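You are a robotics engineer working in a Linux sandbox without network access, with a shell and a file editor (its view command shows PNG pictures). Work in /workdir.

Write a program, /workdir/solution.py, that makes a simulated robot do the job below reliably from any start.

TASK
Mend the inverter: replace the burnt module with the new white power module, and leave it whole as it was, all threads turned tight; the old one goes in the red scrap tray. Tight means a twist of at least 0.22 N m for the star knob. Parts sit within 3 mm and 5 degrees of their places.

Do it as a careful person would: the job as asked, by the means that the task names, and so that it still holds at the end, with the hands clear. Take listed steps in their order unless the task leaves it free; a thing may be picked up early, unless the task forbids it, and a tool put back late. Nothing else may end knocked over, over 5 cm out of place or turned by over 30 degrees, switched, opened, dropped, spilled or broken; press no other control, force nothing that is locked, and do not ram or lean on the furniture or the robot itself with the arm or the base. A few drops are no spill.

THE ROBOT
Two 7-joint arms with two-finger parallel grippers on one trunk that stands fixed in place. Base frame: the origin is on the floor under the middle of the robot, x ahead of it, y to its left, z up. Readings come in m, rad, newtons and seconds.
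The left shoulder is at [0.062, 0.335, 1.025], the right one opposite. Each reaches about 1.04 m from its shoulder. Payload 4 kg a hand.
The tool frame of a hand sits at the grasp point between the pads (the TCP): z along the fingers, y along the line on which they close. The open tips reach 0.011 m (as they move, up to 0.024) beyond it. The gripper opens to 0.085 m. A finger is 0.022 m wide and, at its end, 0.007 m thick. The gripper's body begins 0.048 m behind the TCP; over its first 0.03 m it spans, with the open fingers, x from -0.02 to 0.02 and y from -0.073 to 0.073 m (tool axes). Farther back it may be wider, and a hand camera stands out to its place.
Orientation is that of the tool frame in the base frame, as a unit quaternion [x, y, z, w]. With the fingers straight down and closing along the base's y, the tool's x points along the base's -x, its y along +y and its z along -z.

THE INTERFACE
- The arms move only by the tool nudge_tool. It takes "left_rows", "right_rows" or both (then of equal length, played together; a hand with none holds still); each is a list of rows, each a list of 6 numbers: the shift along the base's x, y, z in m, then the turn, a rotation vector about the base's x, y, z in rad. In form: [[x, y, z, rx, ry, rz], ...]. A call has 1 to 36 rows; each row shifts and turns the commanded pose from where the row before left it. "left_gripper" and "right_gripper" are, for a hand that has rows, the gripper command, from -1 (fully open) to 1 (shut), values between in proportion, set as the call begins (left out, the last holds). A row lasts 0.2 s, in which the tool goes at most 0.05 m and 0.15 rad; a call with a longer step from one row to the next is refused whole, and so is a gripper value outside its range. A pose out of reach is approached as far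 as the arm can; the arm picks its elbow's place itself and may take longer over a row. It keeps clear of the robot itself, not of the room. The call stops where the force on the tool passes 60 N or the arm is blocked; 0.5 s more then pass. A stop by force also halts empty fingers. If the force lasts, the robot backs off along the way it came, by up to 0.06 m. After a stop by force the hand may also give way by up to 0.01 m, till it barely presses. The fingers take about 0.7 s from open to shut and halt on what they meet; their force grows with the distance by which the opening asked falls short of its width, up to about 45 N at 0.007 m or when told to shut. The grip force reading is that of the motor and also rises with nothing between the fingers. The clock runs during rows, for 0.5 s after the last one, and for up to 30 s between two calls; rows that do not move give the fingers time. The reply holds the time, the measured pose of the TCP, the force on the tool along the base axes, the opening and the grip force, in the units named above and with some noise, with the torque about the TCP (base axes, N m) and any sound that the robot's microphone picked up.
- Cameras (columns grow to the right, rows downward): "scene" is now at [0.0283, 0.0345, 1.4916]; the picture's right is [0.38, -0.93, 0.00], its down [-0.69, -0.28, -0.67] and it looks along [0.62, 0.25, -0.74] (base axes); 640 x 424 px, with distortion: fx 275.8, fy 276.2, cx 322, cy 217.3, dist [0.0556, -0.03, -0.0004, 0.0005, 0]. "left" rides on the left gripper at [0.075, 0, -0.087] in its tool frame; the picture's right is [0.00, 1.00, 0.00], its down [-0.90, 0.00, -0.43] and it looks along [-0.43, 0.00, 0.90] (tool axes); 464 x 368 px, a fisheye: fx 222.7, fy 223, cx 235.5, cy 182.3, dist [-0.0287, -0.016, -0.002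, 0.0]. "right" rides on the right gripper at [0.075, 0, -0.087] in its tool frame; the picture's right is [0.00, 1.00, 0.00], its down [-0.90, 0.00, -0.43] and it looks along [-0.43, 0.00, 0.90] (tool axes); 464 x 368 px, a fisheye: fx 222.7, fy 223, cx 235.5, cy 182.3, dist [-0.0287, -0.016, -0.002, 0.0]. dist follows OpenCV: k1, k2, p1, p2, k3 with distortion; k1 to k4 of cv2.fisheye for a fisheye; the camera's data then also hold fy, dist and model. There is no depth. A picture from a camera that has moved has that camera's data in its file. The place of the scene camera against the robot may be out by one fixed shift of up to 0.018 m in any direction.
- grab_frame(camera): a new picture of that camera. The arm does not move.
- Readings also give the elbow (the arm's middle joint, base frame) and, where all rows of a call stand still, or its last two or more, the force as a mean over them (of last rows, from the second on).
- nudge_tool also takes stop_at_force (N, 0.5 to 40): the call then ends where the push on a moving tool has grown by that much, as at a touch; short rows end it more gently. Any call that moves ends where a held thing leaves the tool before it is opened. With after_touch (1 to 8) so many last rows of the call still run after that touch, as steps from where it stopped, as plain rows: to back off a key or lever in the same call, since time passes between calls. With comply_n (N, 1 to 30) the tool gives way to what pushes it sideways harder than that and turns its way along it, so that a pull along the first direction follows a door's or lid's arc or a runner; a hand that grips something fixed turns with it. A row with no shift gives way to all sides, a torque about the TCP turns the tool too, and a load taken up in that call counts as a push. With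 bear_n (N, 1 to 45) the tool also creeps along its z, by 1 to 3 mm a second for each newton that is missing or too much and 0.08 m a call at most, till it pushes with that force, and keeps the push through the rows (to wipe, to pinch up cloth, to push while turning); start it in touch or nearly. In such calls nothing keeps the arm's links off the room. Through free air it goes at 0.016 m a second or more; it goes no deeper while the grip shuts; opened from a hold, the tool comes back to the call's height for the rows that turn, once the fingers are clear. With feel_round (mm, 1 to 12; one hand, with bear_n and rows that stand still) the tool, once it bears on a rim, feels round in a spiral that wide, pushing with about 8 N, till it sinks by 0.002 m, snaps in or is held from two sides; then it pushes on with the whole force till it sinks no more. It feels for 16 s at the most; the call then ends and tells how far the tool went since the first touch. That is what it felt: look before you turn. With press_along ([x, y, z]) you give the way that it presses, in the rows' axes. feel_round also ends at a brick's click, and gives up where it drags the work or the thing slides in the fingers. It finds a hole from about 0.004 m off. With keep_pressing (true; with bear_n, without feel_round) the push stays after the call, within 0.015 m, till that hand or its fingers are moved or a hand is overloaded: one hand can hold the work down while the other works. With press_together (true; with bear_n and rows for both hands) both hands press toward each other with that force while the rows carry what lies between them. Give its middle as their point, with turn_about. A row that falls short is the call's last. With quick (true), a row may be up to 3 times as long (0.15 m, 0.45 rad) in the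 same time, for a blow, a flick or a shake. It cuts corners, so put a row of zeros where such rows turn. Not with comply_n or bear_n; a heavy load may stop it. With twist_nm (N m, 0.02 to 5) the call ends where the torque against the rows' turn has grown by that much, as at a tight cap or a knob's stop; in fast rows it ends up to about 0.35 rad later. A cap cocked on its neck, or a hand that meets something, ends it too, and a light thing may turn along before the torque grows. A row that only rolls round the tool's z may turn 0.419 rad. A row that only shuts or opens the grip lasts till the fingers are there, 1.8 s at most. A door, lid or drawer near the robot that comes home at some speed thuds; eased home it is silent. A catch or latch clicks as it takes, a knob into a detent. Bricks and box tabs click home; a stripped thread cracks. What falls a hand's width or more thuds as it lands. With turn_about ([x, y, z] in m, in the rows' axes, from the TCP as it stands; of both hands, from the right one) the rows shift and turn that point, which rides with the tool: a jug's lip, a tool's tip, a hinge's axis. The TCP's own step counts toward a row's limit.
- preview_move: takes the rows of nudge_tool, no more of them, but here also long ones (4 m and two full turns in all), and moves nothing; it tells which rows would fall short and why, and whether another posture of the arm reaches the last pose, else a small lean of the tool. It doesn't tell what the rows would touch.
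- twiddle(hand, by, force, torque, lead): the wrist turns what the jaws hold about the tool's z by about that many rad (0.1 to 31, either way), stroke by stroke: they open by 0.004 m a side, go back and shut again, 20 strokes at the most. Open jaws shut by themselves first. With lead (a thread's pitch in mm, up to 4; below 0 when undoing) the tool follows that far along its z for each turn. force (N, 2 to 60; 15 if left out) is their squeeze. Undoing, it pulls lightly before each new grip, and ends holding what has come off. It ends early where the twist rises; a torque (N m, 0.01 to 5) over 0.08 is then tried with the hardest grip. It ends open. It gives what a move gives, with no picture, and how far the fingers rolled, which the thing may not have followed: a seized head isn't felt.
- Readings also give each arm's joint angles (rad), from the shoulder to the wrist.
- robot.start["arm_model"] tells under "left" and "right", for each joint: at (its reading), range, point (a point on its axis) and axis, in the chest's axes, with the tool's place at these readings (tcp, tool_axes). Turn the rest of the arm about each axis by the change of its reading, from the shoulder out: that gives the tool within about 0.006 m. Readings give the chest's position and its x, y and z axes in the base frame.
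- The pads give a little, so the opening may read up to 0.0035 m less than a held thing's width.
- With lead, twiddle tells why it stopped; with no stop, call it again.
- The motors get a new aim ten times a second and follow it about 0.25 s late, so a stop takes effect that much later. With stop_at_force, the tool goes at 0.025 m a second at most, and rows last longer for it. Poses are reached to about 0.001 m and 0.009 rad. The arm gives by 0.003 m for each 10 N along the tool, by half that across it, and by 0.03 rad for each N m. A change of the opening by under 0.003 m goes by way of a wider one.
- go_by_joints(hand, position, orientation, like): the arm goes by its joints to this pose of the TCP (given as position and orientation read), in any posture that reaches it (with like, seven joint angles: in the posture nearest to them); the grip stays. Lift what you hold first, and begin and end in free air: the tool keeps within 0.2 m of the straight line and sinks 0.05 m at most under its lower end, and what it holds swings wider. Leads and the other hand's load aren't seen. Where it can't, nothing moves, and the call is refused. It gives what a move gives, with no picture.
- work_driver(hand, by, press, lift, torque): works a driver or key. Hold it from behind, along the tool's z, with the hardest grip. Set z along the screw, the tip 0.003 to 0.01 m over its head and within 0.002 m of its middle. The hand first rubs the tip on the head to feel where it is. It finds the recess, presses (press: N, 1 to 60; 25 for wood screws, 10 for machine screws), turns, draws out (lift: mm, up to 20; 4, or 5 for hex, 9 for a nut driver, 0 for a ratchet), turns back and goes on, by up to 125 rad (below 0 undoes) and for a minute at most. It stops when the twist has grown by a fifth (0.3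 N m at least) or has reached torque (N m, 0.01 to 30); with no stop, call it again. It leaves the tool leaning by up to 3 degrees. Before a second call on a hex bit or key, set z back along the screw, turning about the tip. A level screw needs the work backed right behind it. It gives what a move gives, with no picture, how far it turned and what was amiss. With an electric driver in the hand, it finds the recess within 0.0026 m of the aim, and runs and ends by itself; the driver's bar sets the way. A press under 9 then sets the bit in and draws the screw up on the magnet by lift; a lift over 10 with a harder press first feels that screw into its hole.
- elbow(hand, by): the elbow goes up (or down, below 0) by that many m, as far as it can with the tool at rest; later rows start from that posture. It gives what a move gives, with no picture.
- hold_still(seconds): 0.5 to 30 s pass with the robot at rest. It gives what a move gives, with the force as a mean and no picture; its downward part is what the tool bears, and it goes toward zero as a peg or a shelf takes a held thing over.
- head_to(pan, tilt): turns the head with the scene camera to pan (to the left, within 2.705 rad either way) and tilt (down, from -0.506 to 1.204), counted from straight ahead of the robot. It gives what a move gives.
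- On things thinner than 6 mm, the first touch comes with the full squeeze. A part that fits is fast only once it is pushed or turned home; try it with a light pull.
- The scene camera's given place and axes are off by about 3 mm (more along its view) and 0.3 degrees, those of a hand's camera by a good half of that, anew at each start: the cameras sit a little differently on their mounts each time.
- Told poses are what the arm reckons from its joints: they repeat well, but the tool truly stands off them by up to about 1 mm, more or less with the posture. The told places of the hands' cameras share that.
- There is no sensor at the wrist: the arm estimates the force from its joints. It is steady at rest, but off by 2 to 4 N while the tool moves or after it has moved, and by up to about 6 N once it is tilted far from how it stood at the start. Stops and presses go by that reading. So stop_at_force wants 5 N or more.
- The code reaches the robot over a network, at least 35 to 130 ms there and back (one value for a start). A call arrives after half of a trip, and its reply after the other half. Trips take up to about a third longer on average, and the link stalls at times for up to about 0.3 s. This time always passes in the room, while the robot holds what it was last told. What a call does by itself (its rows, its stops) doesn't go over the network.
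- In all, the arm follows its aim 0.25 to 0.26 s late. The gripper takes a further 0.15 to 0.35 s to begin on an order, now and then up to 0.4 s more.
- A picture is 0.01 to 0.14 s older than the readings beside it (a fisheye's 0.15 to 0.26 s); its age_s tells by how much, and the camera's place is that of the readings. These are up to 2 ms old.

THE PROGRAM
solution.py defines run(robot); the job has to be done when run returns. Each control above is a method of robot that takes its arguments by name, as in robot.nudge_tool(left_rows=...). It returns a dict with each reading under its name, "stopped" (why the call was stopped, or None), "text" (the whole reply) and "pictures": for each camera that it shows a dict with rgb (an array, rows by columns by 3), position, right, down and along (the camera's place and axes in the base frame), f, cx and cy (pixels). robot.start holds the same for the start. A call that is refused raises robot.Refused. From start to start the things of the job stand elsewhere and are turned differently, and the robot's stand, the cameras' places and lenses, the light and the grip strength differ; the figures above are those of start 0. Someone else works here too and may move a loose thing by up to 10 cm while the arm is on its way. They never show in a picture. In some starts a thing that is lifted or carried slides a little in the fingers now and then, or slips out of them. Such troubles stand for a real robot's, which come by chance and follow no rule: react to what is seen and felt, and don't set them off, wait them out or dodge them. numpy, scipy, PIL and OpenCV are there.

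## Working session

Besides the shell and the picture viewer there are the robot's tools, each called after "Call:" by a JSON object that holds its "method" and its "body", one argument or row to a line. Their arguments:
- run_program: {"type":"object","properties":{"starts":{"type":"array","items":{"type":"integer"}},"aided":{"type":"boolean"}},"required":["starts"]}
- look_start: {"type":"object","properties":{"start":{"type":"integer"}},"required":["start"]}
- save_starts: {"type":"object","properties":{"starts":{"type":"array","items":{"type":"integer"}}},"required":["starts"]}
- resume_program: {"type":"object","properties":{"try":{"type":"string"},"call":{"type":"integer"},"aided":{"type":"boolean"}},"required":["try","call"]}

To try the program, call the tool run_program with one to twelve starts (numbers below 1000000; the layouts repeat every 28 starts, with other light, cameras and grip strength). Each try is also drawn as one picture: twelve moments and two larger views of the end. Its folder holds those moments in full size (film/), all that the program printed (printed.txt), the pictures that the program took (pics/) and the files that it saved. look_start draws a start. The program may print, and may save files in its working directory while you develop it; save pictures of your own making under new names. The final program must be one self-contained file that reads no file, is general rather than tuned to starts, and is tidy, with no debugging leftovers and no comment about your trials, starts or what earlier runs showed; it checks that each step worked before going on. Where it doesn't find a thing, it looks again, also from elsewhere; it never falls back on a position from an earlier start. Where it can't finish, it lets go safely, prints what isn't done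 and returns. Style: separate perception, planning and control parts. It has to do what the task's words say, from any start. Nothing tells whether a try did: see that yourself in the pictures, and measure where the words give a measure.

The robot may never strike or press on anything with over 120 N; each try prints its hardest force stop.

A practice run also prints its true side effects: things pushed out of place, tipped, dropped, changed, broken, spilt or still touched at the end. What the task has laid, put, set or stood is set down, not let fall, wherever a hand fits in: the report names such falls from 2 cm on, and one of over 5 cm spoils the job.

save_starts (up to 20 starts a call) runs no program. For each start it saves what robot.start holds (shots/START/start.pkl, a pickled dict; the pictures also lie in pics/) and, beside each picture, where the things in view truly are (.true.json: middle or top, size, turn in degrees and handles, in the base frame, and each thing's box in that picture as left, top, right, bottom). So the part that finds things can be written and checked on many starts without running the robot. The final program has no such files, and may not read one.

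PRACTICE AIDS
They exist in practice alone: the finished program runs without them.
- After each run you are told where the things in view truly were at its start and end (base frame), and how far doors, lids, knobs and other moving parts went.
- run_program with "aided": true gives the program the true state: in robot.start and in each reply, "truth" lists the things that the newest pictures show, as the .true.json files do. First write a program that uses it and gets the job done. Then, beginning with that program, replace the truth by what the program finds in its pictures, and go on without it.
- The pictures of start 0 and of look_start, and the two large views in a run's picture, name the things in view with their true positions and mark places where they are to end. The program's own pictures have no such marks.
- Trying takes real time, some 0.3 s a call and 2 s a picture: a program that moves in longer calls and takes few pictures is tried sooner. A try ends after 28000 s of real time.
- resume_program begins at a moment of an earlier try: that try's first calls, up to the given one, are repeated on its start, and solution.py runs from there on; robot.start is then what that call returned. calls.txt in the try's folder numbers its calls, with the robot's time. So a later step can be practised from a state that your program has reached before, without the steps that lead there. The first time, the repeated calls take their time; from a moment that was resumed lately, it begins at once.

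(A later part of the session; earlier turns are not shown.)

```bash
cd /workdir && cat dev/p1_geometry.py
```

```text
"""Mend the inverter: swap the burnt power module for the new one and put all back together.

The file has five parts: geometry, perception, planning, control and the job itself.
All lengths are in m and all angles in rad. A pose is a 4 x 4 matrix in the base frame.
"""
from dataclasses import dataclass
from functools import cached_property, lru_cache

import cv2
import numpy as np
from scipy import ndimage
from scipy.optimize import least_squares
from scipy.spatial import ConvexHull
from scipy.spatial.transform import Rotation

# ======================================================================================
# Geometry: poses, and the shapes of the parts and of the hand
# ======================================================================================

X, Y, Z = np.eye(3)


def pose(position=(0, 0, 0), turn=(0, 0, 0)):
    """The pose with this position and this rotation vector."""
    result = np.eye(4)
    result[:3, :3] = cv2.Rodrigues(np.array(turn, float))[0]
    result[:3, 3] = position
    return result


def inverse(frame):
    return np.linalg.inv(frame)


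def apply(frame, points):
    return np.asarray(points) @ frame[:3, :3].T + frame[:3, 3]


def stepped(frame, step):
    """The pose shifted by step[:3] and turned about its own origin by step[3:], in base axes."""
    result = pose(turn=step[3:]) @ frame
    result[:3, 3] = frame[:3, 3] + step[:3]
    return result


def step_between(first, second):
    turn = Rotation.from_matrix(second[:3, :3] @ first[:3, :3].T).as_rotvec()
    return np.r_[second[:3, 3] - first[:3, 3], turn]


def raised(frame, height):
    return pose(height * Z) @ frame


def level_with(frame, other):
    return raised(frame, other[2, 3] - frame[2, 3])


def yaw_of(frame):
    return np.arctan2(frame[1, 0], frame[0, 0])


def tilt_of(frame):
    return np.arccos(np.clip(frame[2, 2], -1, 1))


def distance(first, second):
    return np.linalg.norm(first[:3, 3] - second[:3, 3])


def wrapped(angle, period=2 * np.pi):
    return (angle + period / 2) % period - period / 2


def unit(vectors):
    return vectors / np.linalg.norm(vectors, axis=-1, keepdims=True)


def fingers_down(position, yaw):
    """The tool pose with the fingers straight down; at yaw 0 they close along the base's y."""
    return pose(position, yaw * Z) @ pose(turn=np.pi * Y)


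class Prism:
    """A convex, counter-clockwise outline along the first two axes, drawn out along the third.

    One with a colour is matched against pictures; one without only hides things and takes room.
    """

    def __init__(self, outline, low, high, colour=None, axes=(X, Y, Z)):
        count = len(outline)
        bottom = np.column_stack([outline, np.full(count, low)]) @ axes
        top = np.column_stack([outline, np.full(count, high)]) @ axes
        sides = unit(np.cross(np.roll(bottom, -1, axis=0) - bottom, axes[2]))
        self.colour = colour
        self.corners = np.vstack([bottom, top])
        self.normals = np.vstack([sides, -axes[2], axes[2]])
        self.offsets = np.r_[np.sum(sides * bottom, axis=1), -low, high]
        points, tangents, faces = [], [], []
        for i, j in zip(range(count), np.roll(range(count), -1)):
            for start, end, other in ((bottom[i], bottom[j], count), (top[i], top[j], count + 1),
                                      (bottom[j], top[j], j)):
                samples = int(np.linalg.norm(end - start) / 0.003 + 0.7)
                points += [start + (end - start) * (k + 0.5) / samples for k in range(samples)]
                tangents += [unit(end - start)] * samples
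                faces += [(i, other)] * samples
        self.edge_points, self.edge_tangents, self.edge_faces = map(np.array, (points, tangents, faces))

    def edges(self, eye, faces):
        """The outline (faces 1) or the creases (2) seen from the eye: points, the way outward, the faces' normals."""
        facing = (self.normals @ eye > self.offsets)[self.edge_faces]
        chosen = facing.sum(axis=1) == faces
        points = self.edge_points[chosen]
        across = unit(np.cross(self.edge_tangents[chosen], points - eye))
        outward = np.sum(across * (points - self.corners.mean(axis=0)), axis=1, keepdims=True)
        return points, across * np.sign(outward), (self.normals[self.edge_faces] * facing[..., None])[chosen]

    def gap(self, points):
        """About how far the points lie outside the prism (below 0: inside)."""
        return np.max(points @ self.normals.T - self.offsets, axis=-1)

    def hides(self, eye, points, margin):
        """Which of the lines from the eye to the points pass through the prism, grown by margin."""
        room = self.offsets + margin - self.normals @ eye
        rate = (points - eye) @ self.normals.T
        reach = room / np.where(np.abs(rate) < 1e-12, 1e-12, rate)
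        enter = np.max(np.where(rate < 0, reach, 0), axis=1)
        leave = np.min(np.where(rate >= 0, reach, 1), axis=1)
        return np.maximum(enter, 0) < np.minimum(leave, 1)


def block(x, y, z, colour=None):
    """A box given by its spans along the three axes."""
    (x0, x1), (y0, y1) = sorted(x), sorted(y)
    return Prism([(x0, y0), (x1, y0), (x1, y1), (x0, y1)], *sorted(z), colour)


def slab(length, width, low, high, colour=None, x=0.0):
    return block((x - length / 2, x + length / 2), (-width / 2, width / 2), (low, high), colour)


def rod(radius, low, high, colour=None, x=0.0, y=0.0, sides=12):
    angles = np.arange(sides) * 2 * np.pi / sides
    return Prism(np.column_stack([x + radius * np.cos(angles), y + radius * np.sin(angles)]), low, high, colour)


@dataclass(eq=False)
class Shape:
    """A rigid body: its origin is in the middle of its foot, and x runs along its length."""
    prisms: list
    size: tuple = (0, 0, 0)
    period: float = np.pi          # it looks the same after this turn about z
    rests: tuple = (0,)            # it can lie on a table when rolled about x by these angles
    white: bool = False            # its sides take on the colour of what is round it: only its upper face is sure

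    @property
    def colour(self):
        return self.prisms[0].colour

    @property
    def middle(self):
        return self.size[2] / 2 * Z

    @cached_property
    def points(self):
        return np.vstack([prism.edge_points[::2] for prism in self.prisms])

    @cached_property
    def outer_edges(self):
        """Some points of the coloured edges; for each, the normals and offsets of its faces, and its colour."""
        edges = [(point, prism.normals[faces], prism.offsets[faces], prism.colour)
                 for prism in self.prisms if prism.colour
                 for point, faces in zip(prism.edge_points, prism.edge_faces)
                 if all(other.gap(point) > 0.0001 for other in self.prisms
                        if other is not prism and other.colour == prism.colour)]
        return [np.array(column) for column in zip(*edges[::len(edges) // 100 + 1])]


PLATE = 0.043                      # heights above the foot of the heat sink
STUD_TOP = 0.087
SEATS = (-0.036, 0.036)            # places of the two modules along the heat sink

SIDE, HEAD = np.pi / 2, np.pi      # the rolls at which a part lies on its side and on its head

SINK = Shape([slab(0.1695, 0.0998, PLATE - 0.0002, PLATE, "pale"), slab(0.169, 0.099, 0, PLATE - 0.001),
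              *[slab(0.0355, 0.0573, PLATE, PLATE + 0.0065, x=x) for x in SEATS],
              *[rod(0.003, PLATE, PLATE + 0.01, x=x, sides=6) for x in (-0.075, 0.075)],
              rod(0.004, PLATE, STUD_TOP, sides=6)], (0.17, 0.1, PLATE))
GUARD = Shape([slab(0.168, 0.046, 0.05, 0.065, "orange"),
               *[slab(0.016, 0.046, 0, 0.05, "orange", x) for x in (-0.076, 0.076)]],
              (0.168, 0.046, 0.065), rests=(0, SIDE, HEAD))
KNOB = Shape([rod(0.0142, 0.009, 0.023, "dark", sides=18), rod(0.0105, 0, 0.009, "orange"),
              *[rod(0.0047, 0.009, 0.0225, "dark", 0.0128 * np.cos(a), 0.0128 * np.sin(a))
                for a in np.arange(6) * np.pi / 3]], (0.035, 0.032, 0.023), np.pi / 3, (0, 0.95, SIDE, HEAD))
BAR = Shape([slab(0.104, 0.02, 0, 0.01, "blue")], (0.104, 0.02, 0.01), rests=(0, SIDE))
TERMINALS = [rod(0.003, 0.022, 0.025, x=x, sides=6) for x in (-0.018, 0.018)]
WHITE_MODULE = Shape([slab(0.0495, 0.027, 0.0005, 0.022, "pale"), *TERMINALS],
                     (0.05, 0.028, 0.022), rests=(0, SIDE, HEAD), white=True)
BURNT_MODULE = Shape([slab(0.0495, 0.027, 0.0025, 0.022, "dark"), slab(0.05, 0.028, 0, 0.0025, "pale"), *TERMINALS],
                     (0.05, 0.028, 0.022), rests=(0, SIDE, HEAD))
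TRAY = Shape([slab(0.099, 0.089, 0.001, 0.004, "red"),
              *[slab(0.003, 0.089, 0.001, 0.0215, "red", x) for x in (-0.048, 0.048)],
              *[block((-0.0495, 0.0495), (y - 0.0015, y + 0.0015), (0.001, 0.0215), "red") for y in (-0.043, 0.043)]],
             (0.1, 0.09, 0.022))

SINK_NAME = "heat sink"


def tip_reach(opening):
    """How far the fingertips reach beyond the TCP: they swing on links."""
    return np.sqrt(0.0575 ** 2 - (opening / 2 - 0.0055) ** 2) - 0.033


def hand_shape(opening):
    """The gripper in its tool frame: the body, and each finger's pad, back and links."""
    inner, tip = opening / 2, tip_reach(opening)
    prisms = [block((-0.03, 0.03), (-0.04, 0.04), (-0.15, -0.056))]
    for side in (-1, 1):
        axes = (side * Y, Z, side * X)
        pad = [(inner, tip), (inner, tip - 0.0375), (inner + 0.007, tip - 0.0375), (inner + 0.007, tip)]
        back = [(inner + 0.007, tip - 0.016), (inner + 0.007, tip - 0.045), (inner + 0.019, tip - 0.045),
                (inner + 0.014, tip - 0.018)]
        links = [(inner + 0.001, tip - 0.045), (0.006, -0.085), (0.075, -0.085), (inner + 0.03, tip - 0.047)]
        prisms += [Prism(outline, -half, half, None, axes)
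                   for outline, half in ((pad, 0.011), (back, 0.011), (links, 0.02))]
    return Shape(prisms)


def pad_faces(opening):
    """The rubber faces of the two pads, which serve to calibrate the hand's camera."""
    inner, tip = opening / 2 - 0.0006, tip_reach(opening) - 0.0022
    prisms = []
    for side in (-1, 1):
        prisms += [block((-0.0096, 0.0096), (side * inner, side * (inner + 0.007)), (tip - 0.035, tip), "dark"),
                   block((0, 0.02), (side * inner, side * (inner + 0.02)), (tip - 0.06, tip - 0.004))]
    return Shape(prisms)


@dataclass(eq=False)
class Thing:
    name: str
    shape: Shape
    frame: np.ndarray

    @property
    def middle(self):
        return apply(self.frame, self.shape.middle)

    @property
    def points(self):
        return apply(self.frame, self.shape.points)

    def hides(self, eye, points, margin=0.0):
        local = inverse(self.frame)
        eye, points = apply(local, eye), apply(local, points)
        return np.any([prism.hides(eye, points, margin) for prism in self.shape.prisms], axis=0)

    def gap(self, points):
        points = apply(inverse(self.frame), points)
        return np.min([prism.gap(points) for prism in self.shape.prisms], axis=0)

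    def floor_gap(self, points, prisms=None):
        """About how far the points lie outside the thing, or these prisms of it, as seen from above."""
        corners = apply(self.frame, np.vstack([prism.corners for prism in prisms or self.shape.prisms]))
        sides = ConvexHull(corners[:, :2]).equations
        return np.max(points[..., :2] @ sides[:, :2].T + sides[:, 2], axis=-1)

    def at(self, frame):
        return Thing(self.name, self.shape, frame)
```

```bash
cd /workdir && cat dev/p2_perception.py
```

```text
# ======================================================================================
# Perception: colours, cameras, and fitting the shapes to pictures
# ======================================================================================

def ramp(value, start, end):
    """0 at start, 1 at end, and straight between."""
    return np.clip((value - start) / (end - start), 0, 1)


def tones_of(rgb):
    """For each pixel: how much redder and how much bluer it is than green, and how light."""
    smooth = cv2.GaussianBlur(rgb, (0, 0), 0.9) + 4
    return np.dstack([np.log(smooth[..., ::2] / smooth[..., 1:2]), smooth.max(axis=2)])


def colour_maps(tones, bench_tone):
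    """How surely each pixel has each colour. The bench serves as the reference; without its tone, the whole picture."""
    reference = tones[tones[..., 2] > 50]
    if bench_tone is not None:
        unlike = np.linalg.norm(reference[:, :2] - bench_tone[:2], axis=1)
        reference = reference[unlike <= unlike.min() + 0.07]
    red, blue, light = np.median(reference, axis=0)
    red, blue, light = tones[..., 0] - red, tones[..., 1] - blue, tones[..., 2] / light
    lit = ramp(light, 0.15, 0.25)
    return {
        "bench": np.min([ramp(red, 0.1, 0.04), ramp(red, -0.3, -0.2), ramp(blue, 0.15, 0.08),
                         ramp(blue, -0.3, -0.2), ramp(light, 0.25, 0.35)], axis=0),
        "pale": np.min([ramp(red, 0.03, 0.11), ramp(red, 0.5, 0.4), ramp(blue, -0.2, -0.1),
                        ramp(blue, 0.4, 0.3), ramp(light, 0.35, 0.55)], axis=0),
        "dark": np.min([ramp(light, 0.8, 0.5), ramp(red, 1.0, 0.7), ramp(blue - red, 0.6, 0.4),
                        np.maximum(ramp(red + blue, -0.05, 0.1), 1 - lit)], axis=0),
        "orange": np.min([ramp(red, 0.3, 0.45), ramp(red - blue, 0.25, 0.5), ramp(red + blue, 0.9, 0.6), lit], axis=0),
        "red": np.min([ramp(red, 0.5, 1.1), ramp(blue, -0.45, -0.25), lit], axis=0),
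        "blue": np.min([ramp(blue - red, 0.2, 0.7), ramp(blue, 0.2, 0.4), lit], axis=0),
        "any": np.ones_like(light),
    }


def sample(image, pixels):
    """The image's values at these pixels, of any array shape."""
    where = np.ascontiguousarray(pixels, np.float32).reshape(len(pixels), -1, 2)
    return cv2.remap(image, where, None, cv2.INTER_LINEAR).reshape(pixels.shape[:-1] + image.shape[2:])


class View:
    """A picture with its camera. For a hand's camera, also the tool's pose and the opening."""

    def __init__(self, picture, tool=None, opening=None, bench_tone=None):
        self.rgb = np.asarray(picture["rgb"], np.float32)
        self.colours = colour_maps(tones_of(self.rgb), bench_tone)
        self.tool, self.opening = tool, opening
        self.hand = None if tool is None else Thing("hand", hand_shape(opening), tool)
        self.eye = self.told_eye = np.asarray(picture["position"])
        self.axes = self.told_axes = Rotation.from_matrix(
            [picture["right"], picture["down"], picture["along"]]).as_matrix()
        self.focal = np.array([picture["f"], picture.get("fy", picture["f"])])
        self.centre = np.array([picture["cx"], picture["cy"]])
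        self.dist = np.r_[picture.get("dist", []), np.zeros(5)][:5]
        self.fisheye = picture.get("model") == "fisheye"

    def remount(self, error):
        """Allow for the camera sitting off its told place by this shift and turn, in tool axes."""
        shift, turn = error.reshape(2, 3) @ self.tool[:3, :3].T
        self.eye, self.axes = self.told_eye + shift, self.told_axes @ pose(turn=-turn)[:3, :3]
        return self

    def project(self, points):
        x, y, z = np.moveaxis((points - self.eye) @ self.axes.T, -1, 0)
        if self.fisheye:
            radius = np.hypot(x, y) + 1e-12
            angle = np.minimum(np.arctan2(radius, z), 1.5)
            scale = angle * np.polyval([*self.dist[3::-1], 1], angle ** 2) / radius
            return np.stack([x * scale, y * scale], axis=-1) * self.focal + self.centre
        k1, k2, p1, p2, k3 = self.dist
        x, y = x / np.maximum(z, 1e-6), y / np.maximum(z, 1e-6)
        square = np.minimum(x * x + y * y, 2.5)
        scale = np.polyval([k3, k2, k1, 1], square)
        return np.stack([x * scale + 2 * p1 * x * y + p2 * (square + 2 * x * x),
                         y * scale + 2 * p2 * x * y + p1 * (square + 2 * y * y)], axis=-1) * self.focal + self.centre

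    @lru_cache(maxsize=32)
    def blurred(self, colours, width):
        """The logarithms of red, green and blue, and these colours' maps, blurred to suit a detail of this width."""
        layers = np.dstack([np.log(self.rgb + 20), *[self.colours[colour] for colour in colours]])
        return cv2.GaussianBlur(layers, (0, 0), 400 * width)

    def shows(self, points, others=(), past_hand=True):
        """Which points are in the picture and hidden neither by the hand nor by the other things."""
        pixels = self.project(points)
        seen = np.all((pixels > 4) & (pixels < np.array(self.rgb.shape[1::-1]) - 5), axis=1)
        if self.fisheye:
            seen &= np.linalg.norm(pixels - self.centre, axis=1) < 0.99 * self.focal[0]
        if self.hand and past_hand:
            seen &= ~self.hand.hides(self.eye, points, 0.001)
        for other in others:
            seen &= ~other.hides(self.eye, points, 0.0005)
        return seen


@dataclass
class Outline:
    """The points of a thing's outline that a view should show."""
    points: np.ndarray             # in the thing's own frame
    pixels: np.ndarray
    normals: np.ndarray            # outward, in the picture
    colours: np.ndarray
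    sure: np.ndarray               # which of them must show if the pose is right
    visible: float                 # their share of the whole outline

    def profiles(self, view, steps):
        """For each point, how far the pixels at these steps outward have the thing's colour."""
        result = np.zeros((len(self.points), len(steps)))
        where = self.pixels[:, None] + steps[:, None] * self.normals[:, None]
        for colour in set(self.colours):
            result[self.colours == colour] = sample(view.colours[colour], where[self.colours == colour])
        return result


def outline_of(view, thing, others=()):
    eye = apply(inverse(thing.frame), view.eye)
    rims = [(prism.colour, *prism.edges(eye, 1)) for prism in thing.shape.prisms if prism.colour]
    if thing.shape.white:
        rims.append(("any", *thing.shape.prisms[0].edges(eye, 2)))
    colours = np.array([colour for colour, points, *_ in rims for _ in points])
    points, outward, faces = (np.vstack([rim[k] for rim in rims]) for k in (1, 2, 3))
    sure = np.max(faces @ thing.frame[2, :3], axis=1) > (0.6 if thing.shape.white else -2)
    outward *= np.linalg.norm(points - eye, axis=1, keepdims=True) / view.focal[0]
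    beyond = eye + 2 * (points + outward - eye)
    keep = np.ones(len(points), bool)
    for prism in thing.shape.prisms:
        keep &= ~prism.hides(eye, points, -0.0003)
        keep &= ~(prism.hides(eye, beyond, 0) & (colours == prism.colour))
    whole = max(keep.sum(), 1)
    for side in (-2, 2):
        keep &= view.shows(apply(thing.frame, points + side * outward), others, thing.name != "pads")
    points, outward = points[keep], outward[keep]
    pixels = view.project(apply(thing.frame, points))
    normals = unit(view.project(apply(thing.frame, points + outward)) - pixels)
    return Outline(points, pixels, normals, colours[keep], sure[keep], keep.sum() / whole)


def find_edges(view, outline, reach):
    """How many pixels outward of each outline point the picture has the edge (nan: nowhere in reach)."""
    steps = np.arange(-reach - 3, reach + 3.1, 0.5)
    drop = ndimage.correlate1d(outline.profiles(view, steps), np.r_[np.ones(6), 0, -np.ones(6)] / 6)[:, 6:-6]
    steps = steps[6:-6]
    best = np.argmax((drop + 0.01) * (1 - 0.4 * (steps / reach) ** 2), axis=1)
    near = steps[best][:, None] + np.arange(-2.5, 2.6, 0.25)
    rgb = sample(view.rgb, outline.pixels[:, None] + near[..., None] * outline.normals[:, None])
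    slope = np.linalg.norm(rgb[:, 4:] - rgb[:, :-4], axis=2)
    weight = np.maximum(slope - 0.6 * slope.max(axis=1, keepdims=True), 0) + 1e-9
    edges = np.sum(weight * near[:, 2:-2], axis=1) / weight.sum(axis=1)
    found = np.where(outline.colours == "any", slope.max(axis=1) > 10, drop[np.arange(len(best)), best] > 0.3)
    return np.where(found, edges, np.nan)


@dataclass
class Fit:
    """A pose found for a thing, and how well the pictures bear it out."""
    frame: np.ndarray
    visible: float = 0.0           # the share of the outline that nothing hides
    confirmed: float = 0.0         # the share of that which lies on an edge of the right colour
    refuted: float = 0.0           # and which has a wrong colour on its inside

    @property
    def score(self):
        return (self.confirmed - self.refuted) * min(self.visible / 0.8, 1)


ON_LEVEL = np.array([0.05, 0.05, 1e-6, 1e-6, 1e-6, 0.5])       # how far a pose may be off, per axis
UPRIGHT = np.array([0.05, 0.05, 0.05, 1e-6, 1e-6, 0.5])
IN_PLACE = np.array([0.001, 0.001, 1e-6, 1e-6, 1e-6, 0.01])
PLUMB = np.array([1e-6, 1e-6, 0.01, 1e-6, 1e-6, 1e-6])
RESTING = np.array([0.05, 0.05, 0.001, 1e-6, 1e-6, 0.5])
LEANING = np.array([0.01, 0.01, 0.01, 0.2, 0.2, 0.2])


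def edge_misfit(view, thing, others, reach):
    """Match the outline to the picture. Gives the errors as a function of the thing's pose."""
    outline = outline_of(view, thing, others)
    edges = find_edges(view, outline, reach) if len(outline.points) else np.zeros(0)
    found = ~np.isnan(edges)
    points, normals = outline.points[found], outline.normals[found]
    targets = outline.pixels[found] + edges[found, None] * normals

    def errors(frame):
        off = np.sum((view.project(apply(frame, points)) - targets) * normals, axis=1) / (0.25 * reach)
        return np.sign(off) * np.sqrt(np.log1p(off ** 2))      # so that stray edges count little
    return errors


def fit_pose(views, thing, others=(), spread=ON_LEVEL, reaches=(8, 5, 3, 2)):
    """Move the thing until its outline lies on the edges in the views."""
    step, frame = np.zeros(6), thing.frame
    for reach in reaches:
        misfits = [edge_misfit(view, thing.at(frame), others, reach) for view in views]

        def errors(scaled):
            moved = stepped(thing.frame, scaled * spread)
            return np.concatenate([scaled, *[misfit(moved) for misfit in misfits]])

        step = least_squares(errors, step, method="lm", max_nfev=100).x
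        frame = stepped(thing.frame, step * spread)
    return rate_pose(views, thing.at(frame), others)


def rate_pose(views, thing, others=()):
    confirmed, refuted, visible = [], [], 0.0
    for view in views:
        outline = outline_of(view, thing, others)
        if outline.sure.any():
            visible = max(visible, outline.visible)
            confirmed += list(np.abs(find_edges(view, outline, 2)[outline.sure]) < 1.5)
            refuted += list(outline.profiles(view, np.array([-1.0, -2.0, -3.0]))[outline.sure].max(axis=1) < 0.3)
    return Fit(thing.frame, visible, np.mean(confirmed), np.mean(refuted)) if refuted else Fit(thing.frame)


def calibrate(views, thing):
    """The camera's error on its mount and the thing's pose, from views all round it and of the pads."""
    spread = np.r_[0.002, 0.002, 0.004, 0.003, 0.003, 0.003, UPRIGHT]
    values = np.zeros(12)
    for reach in (8, 6, 4, 3, 2, 2):
        misfits = []
        for view in views:
            view.remount((values * spread)[:6])
            misfits.append((edge_misfit(view, thing.at(stepped(thing.frame, (values * spread)[6:])), (), reach),
                            edge_misfit(view, Thing("pads", pad_faces(view.opening), view.tool), (), reach)))

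        def errors(scaled):
            mount, step = np.split(scaled * spread, 2)
            result = [scaled]
            for view, (of_thing, of_pads) in zip(views, misfits):
                view.remount(mount)
                result += [0.5 * of_thing(stepped(thing.frame, step)), of_pads(view.tool)]
            return np.concatenate(result)

        values = least_squares(errors, values, method="lm", max_nfev=200).x
    mount, step = np.split(values * spread, 2)
    return mount, rate_pose([view.remount(mount) for view in views], thing.at(stepped(thing.frame, step)))


def level_grid(centre, radius, cell):
    steps = np.arange(-radius, radius + cell / 2, cell)
    return centre + np.stack(np.meshgrid(steps, steps, [0.0], indexing="ij"), axis=-1)[:, :, 0]


def likely_spots(view, thing, others, radius):
    """Places within radius of the thing where a patch of its colour and size stands out."""
    length, width, height = thing.shape.size
    cell = 0.004
    grid = level_grid(apply(thing.frame, 0.7 * height * Z), radius + length, cell)
    seen = view.shows(grid.reshape(-1, 3), others).reshape(grid.shape[:2])
    colour = sample(view.colours[thing.shape.colour], view.project(grid)) * seen
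    clutter = (1 - sample(view.colours["bench"], view.project(grid))) * seen
    scale = 0.3 * np.sqrt(length * width) / cell
    contrast = ndimage.gaussian_filter(colour, scale) - ndimage.gaussian_filter((colour + clutter) / 2, 2.5 * scale)
    peaks = (contrast == ndimage.maximum_filter(contrast, int(3 * scale))) & (contrast > 0.1)
    spots = grid[peaks][np.argsort(-contrast[peaks])]
    spots = spots - (apply(thing.frame, 0.7 * height * Z) - thing.frame[:3, 3])
    return [spot for spot in spots if np.linalg.norm(spot - thing.frame[:3, 3]) < radius][:5]


def rough_poses(view, thing, spot):
    """The turns about the vertical, and shifts from the spot, at which the outline matches best."""
    length, width, height = thing.shape.size
    colour = cv2.GaussianBlur(view.colours[thing.shape.colour], (0, 0), 1.2)
    shifts = level_grid(np.zeros(3), 0.25 * length, 0.025 * length).reshape(-1, 3)
    middle = spot + 0.7 * height * Z
    offsets = (view.project(middle + shifts) - view.project(middle))[:, None]
    period = thing.shape.period if tilt_of(thing.frame) < 0.1 else 2 * np.pi
    rated = []
    for yaw in np.arange(0, period, np.pi / 24):
        frame = stepped(thing.frame, np.r_[spot - thing.frame[:3, 3], yaw * Z])
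        outline = outline_of(view, thing.at(frame))
        if outline.visible > 0.4:
            use = np.flatnonzero(outline.colours == thing.shape.colour)[::2]
            pixels, normals = outline.pixels[use] + offsets, 2 * outline.normals[use]
            drop = np.mean(sample(colour, pixels - normals) - sample(colour, pixels + normals), axis=1)
            rated.append((drop.max() * outline.visible, pose(shifts[np.argmax(drop)]) @ frame))
    return sorted(rated, key=lambda pair: -pair[0])[:2]


def search(views, thing, others, radius, spread=ON_LEVEL):
    """The best fit for the thing within radius of its given place, turned any way about the vertical."""
    fits = [fit_pose(views, thing, others, spread)]
    for view in views:
        rough = [pair for spot in likely_spots(view, thing, others, radius) for pair in rough_poses(view, thing, spot)]
        for _, frame in sorted(rough, key=lambda pair: -pair[0])[:3]:
            fits.append(fit_pose(views, thing.at(frame), others, spread))
    return max(fits, key=lambda fit: fit.score)


def outline_match(views, shape, turns, positions, width):
    """How well the outline matches the views at each of many poses, judged by the pixels this far in and out."""
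    points, normals, offsets, colours = shape.outer_edges
    names, layers = np.unique(colours, return_inverse=True)
    outward = width * normals[:, ::-1]
    total = np.zeros(len(turns))
    for view in views:
        image = view.blurred(tuple(names), width)
        eyes = np.einsum("pi,pij->pj", view.eye - positions, turns)
        which, index, face = np.nonzero(np.tensordot(eyes, normals, (1, 2)) > offsets)
        values = []
        for side in (points[:, None] - outward, points[:, None] + outward):
            pixels = view.project(np.tensordot(turns, side, (2, 2))[which, :, index, face] + positions[which])
            columns, rows = np.clip(np.rint(pixels), 0, np.array(image.shape[1::-1]) - 1).astype(int).T
            values += [image[rows, columns, :3], image[rows, columns, 3 + layers[index]]]
        shade_in, inside, shade_out, outside = values
        contrast = np.minimum(np.linalg.norm(shade_in - shade_out, axis=1) / 0.4, 1)
        total += np.bincount(which, 0.6 * np.maximum(inside - outside, 0) + (0.1 + 0.3 * inside) * contrast, len(turns))
    return total / len(points) / len(views)


def fallen_poses(views, thing, scene, radius, leaning):
    """Rough poses, best first, of a part that lies on the bench or the known things: on a face or, if asked, leaning."""
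    shape, random = thing.shape, np.random.default_rng(0)
    ground = scene.ground(thing.name)
    allowed = (np.linalg.norm((scene.grid - thing.middle)[..., :2], axis=2) < radius) * np.where(scene.unknown(0.03), 0.7, 1)
    width = np.prod(shape.size) ** (1 / 3) / 8
    underside = shape.points[::len(shape.points) // 60 + 1] - shape.middle

    def rate(turns, middles, width):
        points = (turns @ underside.T).transpose(0, 2, 1)
        middles[:, 2] = np.max(ground[scene.cells_of(points + middles[:, None])] - points[..., 2], axis=1)
        return outline_match(views, shape, turns, middles - turns @ shape.middle, width) * allowed[scene.cells_of(middles)]

    spots = np.dstack([scene.grid[..., :2], ground + min(shape.size) / 2])
    colours = tuple({prism.colour for prism in shape.prisms} - {None})
    looks = np.mean([sample(view.blurred(colours, 2 * width), view.project(spots))[..., 3:].max(axis=2)
                     for view in views], axis=0)
    chance = (looks ** 2 + 1e-6) * allowed ** 6
    count, kept, brood = 15000, 15, 30
    middles = random.choice(spots.reshape(-1, 3), count, p=chance.ravel() / chance.sum())
    rolls = np.resize(shape.rests, count)
    angles = [rolls, leaning * random.uniform(-np.pi / 2, np.pi / 2, count), random.uniform(0, 2 * np.pi, count)]
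    turns = Rotation.from_euler("xyz", np.transpose(angles)).as_matrix()
    order = np.argsort(-rate(turns, middles, width))
    squares = np.column_stack([rolls, middles[:, :2] // (radius / 5)])[order]
    order = order[np.sort(np.unique(squares, axis=0, return_index=True)[1])]
    best = np.concatenate([order[rolls[order] == roll][:kept] for roll in shape.rests])
    reach = np.r_[np.full(3, 0.1 * shape.size[0]), 0.25 * leaning, 0.25 * leaning, 0.25]
    for scale in np.geomspace(1, 0.15, 14):
        steps = random.normal(0, scale, (len(best) * brood, 6)) * reach * (random.random((len(best) * brood, 6)) < 0.7)
        steps[::brood] = 0
        turns = Rotation.from_rotvec(steps[:, 3:]).as_matrix() @ np.repeat(turns[best], brood, axis=0)
        middles = steps[:, :3] + np.repeat(middles[best], brood, axis=0)
        scores = rate(turns, middles, width if scale > 0.4 else 0.002)
        best = np.argmax(scores.reshape(-1, brood), axis=1) + brood * np.arange(len(best))
    return [thing.at(pose(middles[index], Rotation.from_matrix(turns[index]).as_rotvec()) @ pose(-shape.middle))
            for index in best[np.argsort(-scores[best])]]


def distinct(parts, apart, angle=np.pi):
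    """Those of the poses that lie this far from all before them, or lean at this angle to them."""
    kept = []
    for part in parts:
        if all(np.linalg.norm(part.middle - other.middle) > apart or tilt_of(inverse(other.frame) @ part.frame) > angle
               for other in kept):
            kept.append(part)
    return kept


def terminal_marks(views, module):
    """Above 0 if the views show the white module's terminals on its top rather than on its foot."""
    evidence = 0.0
    for sign, height in ((1, module.shape.size[2]), (-1, 0)):
        patches = [apply(module.frame, level_grid(np.array([x, 0, height]), 0.005, 0.001).reshape(-1, 3))
                   for x in (-0.017, 0, 0.017)]
        for view in views:
            facing = sign * unit(view.eye - module.middle) @ module.frame[:3, 2]
            if facing > 0.25:
                ends = [np.log(sample(view.rgb, view.project(patch)).sum(axis=1)).std() for patch in patches]
                MARKS.append((sign, round(facing, 2), np.round(ends, 3)))
                evidence += sign * facing * np.clip(min(ends[::2]) - ends[1] - 0.012, -0.012, 0.012)
    return evidence
MARKS = []


def fit_fallen(views, thing, scene):
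    """The best fit for a part that lies any way round, near its given place."""
    shape, others, fits = thing.shape, scene.others(thing.name), [(0, Fit(thing.frame))]
    for leaning, spread in ((False, RESTING), (True, LEANING)):
        for part in distinct(fallen_poses(views, thing, scene, 0.02 + 0.3 * shape.size[0], leaning), 0.01, 0.45)[:6]:
            fit = fit_pose(views, part, others, spread, (5, 3, 2))
            gap = min(other.gap(part.at(fit.frame).points).min() for other in others)
            if -0.005 < gap < (0.004 if leaning else np.inf):
                fits.append((fit.score - 0.15 * leaning, fit))
    fit = max(fits, key=lambda pair: pair[0])[1]
    if shape.white and terminal_marks(views, thing.at(fit.frame)) < 0:
        fit.frame = fit.frame @ pose(2 * shape.middle, np.pi * X)
    return fit


def slide_of(view, thing):
    """The fit of a held thing that may have slid straight down between the fingers."""
    drops = np.arange(0, 0.4 * thing.shape.size[2], 0.004)
    fits = [fit_pose([view], thing.at(raised(thing.frame, -drop)), (), PLUMB, (4, 3, 2)) for drop in drops]
    return max(fits, key=lambda fit: fit.confirmed - fit.refuted - 10 * distance(fit.frame, thing.frame))


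def bench_tone_around(view, thing):
    """The tone that the bench has in the view, round the thing that stands on it."""
    points = level_grid(thing.frame[:3, 3], 0.18, 0.01).reshape(-1, 3)
    return np.median(sample(tones_of(view.rgb), view.project(points[view.shows(points, [thing])])), axis=0)


def darkness(view, thing):
    """How dark the top of the thing is, from 0 to 1."""
    top = level_grid(thing.shape.size[2] * Z, 0.4 * thing.shape.size[1], 0.002)
    return sample(view.colours["dark"], view.project(apply(thing.frame, top))).mean()


class Scene:
    """What is known of the workplace: the things, which of them sit on the heat sink, and the bare bench."""

    CELL = 0.005

    def __init__(self, sink_frame):
        self.level = sink_frame[2, 3]
        self.things = {SINK_NAME: Thing(SINK_NAME, SINK, sink_frame)}
        self.mounted = set()
        self.grid = level_grid(sink_frame[:3, 3], 0.45, self.CELL)
        self.bare = np.zeros(self.grid.shape[:2], bool)

    @property
    def sink(self):
        return self.things[SINK_NAME]

    def others(self, *names):
        return [thing for name, thing in self.things.items() if name not in names]

    def put(self, thing, mounted=False):
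        if thing.name == SINK_NAME:
            for name in self.mounted:
                self.things[name] = self.things[name].at(thing.frame @ inverse(self.sink.frame) @ self.things[name].frame)
        self.things[thing.name] = thing
        self.mounted = self.mounted | {thing.name} if mounted else self.mounted - {thing.name}

    def remove(self, name):
        self.things.pop(name, None)
        self.mounted.discard(name)

    def map_bench(self, view, load=()):
        """Note where the view shows bare bench, and where something else."""
        points = self.grid.reshape(-1, 3)
        seen = view.shows(points, [*self.others(), *load]) & (unit(view.eye - points)[:, 2] > 0.4)
        seen = seen.reshape(self.bare.shape)
        self.bare[seen] = sample(view.colours["bench"], view.project(self.grid))[seen] > 0.5

    def unknown(self, margin):
        """The cells that are not within the margin of the bare bench or of a known thing."""
        known = self.bare | np.any([thing.floor_gap(self.grid) < 0.005 for thing in self.others()], axis=0)
        return ndimage.distance_transform_edt(~known) * self.CELL > margin

    def ground(self, name):
        """For each cell, the height of the surface that this part would lie on."""
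        ground = np.full(self.bare.shape, self.level)
        for thing in self.others(name):
            for prism in thing.shape.prisms:
                under = thing.floor_gap(self.grid, [prism]) < -0.002
                ground[under] = np.maximum(ground[under], apply(thing.frame, prism.corners)[:, 2].max())
        return ground

    def cells_of(self, points):
        cells = np.rint((points[..., :2] - self.grid[0, 0, :2]) / self.CELL).astype(int)
        return tuple(np.moveaxis(np.clip(cells, 0, len(self.bare) - 1), -1, 0))
```

```bash
cd /workdir && cat dev/p3_planning.py dev/p4_control.py
```

```text
# ======================================================================================
# Planning: grips, places and paths
# ======================================================================================

WRIST_LIMIT = 2.85                 # of the last joint, with a margin
CAMERA = block((0.03, 0.105), (-0.025, 0.025), (-0.13, -0.072))


@dataclass(frozen=True)
class Grip:
    angle: float                   # of the closing line against the part's length
    width: float
    tip_height: float              # of the fingertips above the part's foot
    opening: float                 # of the fingers before and after


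MODULE_GRIPS = (Grip(0, 0.05, 0.01, 0.066), Grip(np.pi / 2, 0.028, 0.01, 0.044))
GRIPS = {                          # only the first grip of each part serves to fit it
    GUARD: (Grip(np.pi / 2, 0.046, 0.036, 0.07),),
    KNOB: (Grip(np.pi / 2, 0.032, 0.006, 0.054),),
    BAR: (Grip(np.pi / 2, 0.02, 0.003, 0.04),),
    WHITE_MODULE: MODULE_GRIPS,
    BURNT_MODULE: MODULE_GRIPS,
}


@dataclass
class Posture:
    """What the planner needs to know of the arm."""
    tool: np.ndarray
    wrist: float                   # the angle of the last joint
    shoulder: np.ndarray

    def turn_to(self, goal):
        """The turn about the vertical that leads to the goal within the wrist's range, and the wrist's angle there."""
        bearings = [np.arctan2(*(frame[:3, 3] - self.shoulder)[1::-1]) for frame in (self.tool, goal)]
        turns = wrapped(yaw_of(goal) - yaw_of(self.tool)) + np.array([-2, 0, 2]) * np.pi
        wrists = self.wrist - turns + 0.85 * (bearings[1] - bearings[0])
        best = np.argmin(10 * np.maximum(np.abs(wrists) - WRIST_LIMIT, 0) + 0.1 * np.abs(turns))
        return turns[best], wrists[best]

    def awkwardness(self, goal):
        turn, wrist = self.turn_to(goal)
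        return 0.02 * abs(turn) + 0.05 * abs(wrist + 1) + 20 * max(abs(wrist) - WRIST_LIMIT + 0.2, 0)

    def within_reach(self, goal):
        """The goal, with the fingers leaning outward as far as is needed for the arm to get there."""
        axis = unit(np.cross(goal[:3, 3] - self.shoulder, Z))
        for lean in np.arange(0, 0.7, 0.02):
            leaning = stepped(goal, np.r_[0, 0, 0, lean * axis])
            if np.linalg.norm(apply(leaning, -0.31 * Z) - self.shoulder) < 0.727:
                break
        return leaning


def hand_points(opening):
    return np.vstack([hand_shape(opening).points, CAMERA.edge_points[::2]])


def clearance(points, things):
    return min(thing.gap(points).min() for thing in things)


def crowding(scene, tool, opening, spared):
    """A cost for how near the hand comes to the known things, and to whatever else may stand about."""
    points = apply(tool, hand_points(opening))
    unknown = ~scene.bare & np.all([thing.floor_gap(scene.grid) > 0.01 for thing in scene.others()], axis=0)
    depth = ndimage.distance_transform_edt(unknown)[scene.cells_of(points)] * scene.CELL
    heights = np.where(depth > 0.006, 0.02 + 2 * depth, 0)
    overlap = np.maximum(np.minimum(heights, 0.25) - (points[:, 2] - scene.level), 0).mean()
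    gap = clearance(points, scene.others(spared))
    return min(40 * overlap, 0.8) + 1000 * max(0.002 - gap, 0)


def plan_grip(scene, thing, posture):
    """The best grip for the thing where it lies, and the tool's pose for it."""
    options = []
    for rank, grip in enumerate(GRIPS[thing.shape]):
        position = apply(thing.frame, (grip.tip_height + tip_reach(grip.width)) * Z)
        for turn in np.arange(0, 2 * np.pi - 0.01, thing.shape.period):
            tool = posture.within_reach(fingers_down(position, yaw_of(thing.frame) + grip.angle - np.pi / 2 + turn))
            cost = 1.5 * rank + posture.awkwardness(tool) + crowding(scene, tool, grip.opening, thing.name)
            options.append((cost, grip, tool))
    return min(options, key=lambda option: option[0])[1:]


def plan_release(scene, places, load, opening, posture):
    """Of these poses for the held part, the one that the hand serves best."""
    def cost(place):
        tool = place @ inverse(load.frame)
        return posture.awkwardness(tool) + crowding(scene, tool, opening, load.name)
    return min(places, key=cost)


def plan_parking(scene, thing, posture):
    """A place on the bare bench, near the inverter and with room for the hand, or None."""
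    bare = ndimage.binary_closing(scene.bare)
    for other in scene.others(thing.name):
        bare &= other.floor_gap(scene.grid) > 0.005
    room = ndimage.distance_transform_edt(bare) * scene.CELL
    length, width, _ = thing.shape.size
    upright = pose(turn=yaw_of(thing.frame) * Z)
    spine = apply(upright, np.linspace(-0.5, 0.5, 7)[:, None] * (length - width / 2) * X)
    room = np.min([room[scene.cells_of(scene.grid + point)] for point in spine], axis=0) - width / 2
    reach = np.linalg.norm((scene.grid - posture.shoulder)[..., :2], axis=-1)
    cost = np.linalg.norm(scene.grid - thing.frame[:3, 3], axis=-1) - 8 * np.minimum(room, 0.06)
    cost[(room < 0.025) | (reach > 0.67) | (reach < 0.4)] = np.inf
    if np.isinf(cost.min()):
        return None
    return pose(scene.grid[np.unravel_index(np.argmin(cost), cost.shape)]) @ upright


def straight_path(start, goal, pace, turn=0.0):
    """Poses from the start to the goal, at most pace apart, with this turn about the vertical on the way."""
    twist = np.r_[0, 0, 0, turn * Z]
    step = step_between(start, stepped(goal, -twist))
    count = int(max(np.linalg.norm(step[:3]) / pace, (abs(turn) + np.linalg.norm(step[3:])) / 0.14)) + 1
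    return [stepped(stepped(start, share * step), share * twist) for share in np.arange(1, count + 1) / count]


def plan_crossing(scene, posture, start, goal, points):
    """A path up and across to over the goal, as low as the points that ride with the tool allow."""
    turn, _ = posture.turn_to(goal)
    floor = scene.level + (0.075 if np.linalg.norm(step_between(start, goal)[:2]) > 0.03 else 0.01)
    for height in max(start[2, 3], goal[2, 3]) + np.arange(0, 0.2, 0.005):
        ends = [raised(end, height - end[2, 3]) for end in (start, goal)]
        swept = np.vstack([apply(frame, points) for frame in [ends[0], *straight_path(*ends, 0.01, turn)]])
        if swept[:, 2].min() > floor and clearance(swept, scene.others()) > 0.01:
            break
    ends = [posture.within_reach(end) for end in ends]
    return straight_path(start, ends[0], 0.02) + straight_path(*ends, 0.03, turn)


# ======================================================================================
# Control: checked moves of the left arm
# ======================================================================================

class Mishap(Exception):
    """A step went wrong, but may be tried again."""


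class Slipped(Mishap):
    """The held part has left the fingers."""


class Failure(Exception):
    """The job cannot go on."""


class Arm:
    TOUCH = 7.0                    # N: the push that counts as a touch
    PITCH = 1.25                   # mm a turn, of the knob's thread
    ELBOW_UP = [0.2, 0.8, 0.4, 1.1, -0.3, 1.3, -1.4]

    def __init__(self, robot):
        self.robot = robot
        self.shoulder = np.array(robot.start["arm_model"]["left"]["point"][1]) + robot.start["chest position"]
        self.held_width = None
        self.snaps = 0             # how many have been heard
        self.camera_error = np.zeros(6)
        self.read(robot.start)

    def read(self, reply, aim=None):
        """Take in a reply. Without an aim, or after a stop, later moves start from the measured pose."""
        self.tool = pose(reply["left_position"], Rotation.from_quat(reply["left_orientation"]).as_rotvec())
        self.opening = reply["left_gripper_width"]
        self.joints = np.array(reply["left_joint angles"])
        self.stopped = reply["stopped"] or ""
        self.snaps += "snap" in reply["text"]
        self.aim = self.tool if aim is None or self.stopped else aim
        if self.held_width and (self.opening < self.held_width - 0.006 or "left the tool" in self.stopped):
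            self.held_width = None
            raise Slipped("it slipped out of the fingers")

    @property
    def posture(self):
        return Posture(self.tool, self.joints[6], self.shoulder)

    def follow(self, path, **options):
        """Go through the poses. Tells whether that ran to its end."""
        for first in range(0, len(path), 36):
            poses = path[first:first + 36]
            rows = [step_between(a, b).tolist() for a, b in zip([self.aim, *poses], poses)]
            reply = self.robot.nudge_tool(left_rows=rows, **options)
            self.read(reply, None if "bear_n" in options else poses[-1])
            if "row's line" in self.stopped and "stop_at_force" in options:
                self.aim = level_with(poses[-1], self.tool)
            if self.stopped:
                return False
        return True

    def travel(self, path, **options):
        """Follow a path through free air. What is off at its end is made good in the next move."""
        if not self.follow([*path, path[-1]], **options):
            raise Mishap("the arm met something on its way")
        off = step_between(self.tool, path[-1])
        if np.linalg.norm(off[:3]) > 0.012 or np.linalg.norm(off[3:]) > 0.06:
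            self.aim = self.tool
            raise Mishap("the arm did not get to its goal")
        self.aim = stepped(self.aim, -0.5 * off)

    def descend(self, goal):
        """Come down to the goal through what should be free air."""
        self.travel(straight_path(level_with(goal, self.aim), goal, 0.005), stop_at_force=15)

    def rise(self, height, **options):
        return self.follow(straight_path(self.aim, raised(self.aim, height), 0.005), **options)

    def lower_to(self, goal, force=TOUCH):
        """Go straight down to the goal or to a firm touch. Tells how far above the goal the tool ends."""
        for _ in range(3):
            before = self.tool[2, 3]
            path = straight_path(level_with(goal, self.aim), goal, 0.004)
            if self.follow(path, stop_at_force=force) or before - self.tool[2, 3] < 0.001:
                break
        return self.tool[2, 3] - goal[2, 3]

    def set_down(self, goal):
        """Lower the held part until it rests. Tells how far above the goal the tool then is."""
        return self.lower_to(raised(goal, -0.012)) - 0.012

    def feel_for_hole(self):
        self.follow([self.aim] * 3, bear_n=8, feel_round=4)

    def open_to(self, width):
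        self.held_width = None
        self.follow([self.aim], left_gripper=float(np.clip(1 - 2 * width / 0.085, -1, 1)))

    def grasp(self, width):
        self.follow([self.aim], left_gripper=1)
        if not -0.004 < self.opening - width < 0.005:
            raise Mishap("the fingers did not close on it")
        self.held_width = self.opening

    def look(self):
        picture = self.robot.grab_frame(camera="left")["pictures"]["left"]
        return View(picture, self.tool, self.opening).remount(self.camera_error)

    def take_posture(self, goal):
        """Go to the goal by the joints, with the elbow up and the wrist well inside its range."""
        self.read(self.robot.go_by_joints(hand="left", position=goal[:3, 3].tolist(), like=self.ELBOW_UP,
                                          orientation=Rotation.from_matrix(goal[:3, :3]).as_quat().tolist()))

    def wrench(self, angle, torque):
        """Turn the held knob slowly, pressing the heat sink to the bench. Tells whether the torque was met."""
        step = np.r_[0, 0, 0, angle / 30 * Z]
        path = [stepped(self.aim, count * step) for count in range(1, 31)]
        return not self.follow(path, bear_n=15, twist_nm=torque) and "torque" in self.stopped

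    def spin(self, angle, **options):
        """Run the knob along its thread, down for an angle above 0. Tells how far the fingers rolled."""
        self.held_width = None
        reply = self.robot.twiddle(hand="left", by=angle, lead=np.sign(angle) * self.PITCH, force=15, **options)
        self.read(reply)
        return reply["fingers rolled"]


def stow_right_arm(robot):
    """Take the idle arm out of the way, in front of its own shoulder."""
    shoulder = np.array(robot.start["arm_model"]["right"]["point"][1]) + robot.start["chest position"]
    shift = shoulder + [0.27, 0.03, 0.055] - robot.start["right_position"]
    count = int(np.linalg.norm(shift) / 0.04) + 1
    robot.nudge_tool(right_rows=[[*(shift / count).tolist(), 0, 0, 0]] * count)
```

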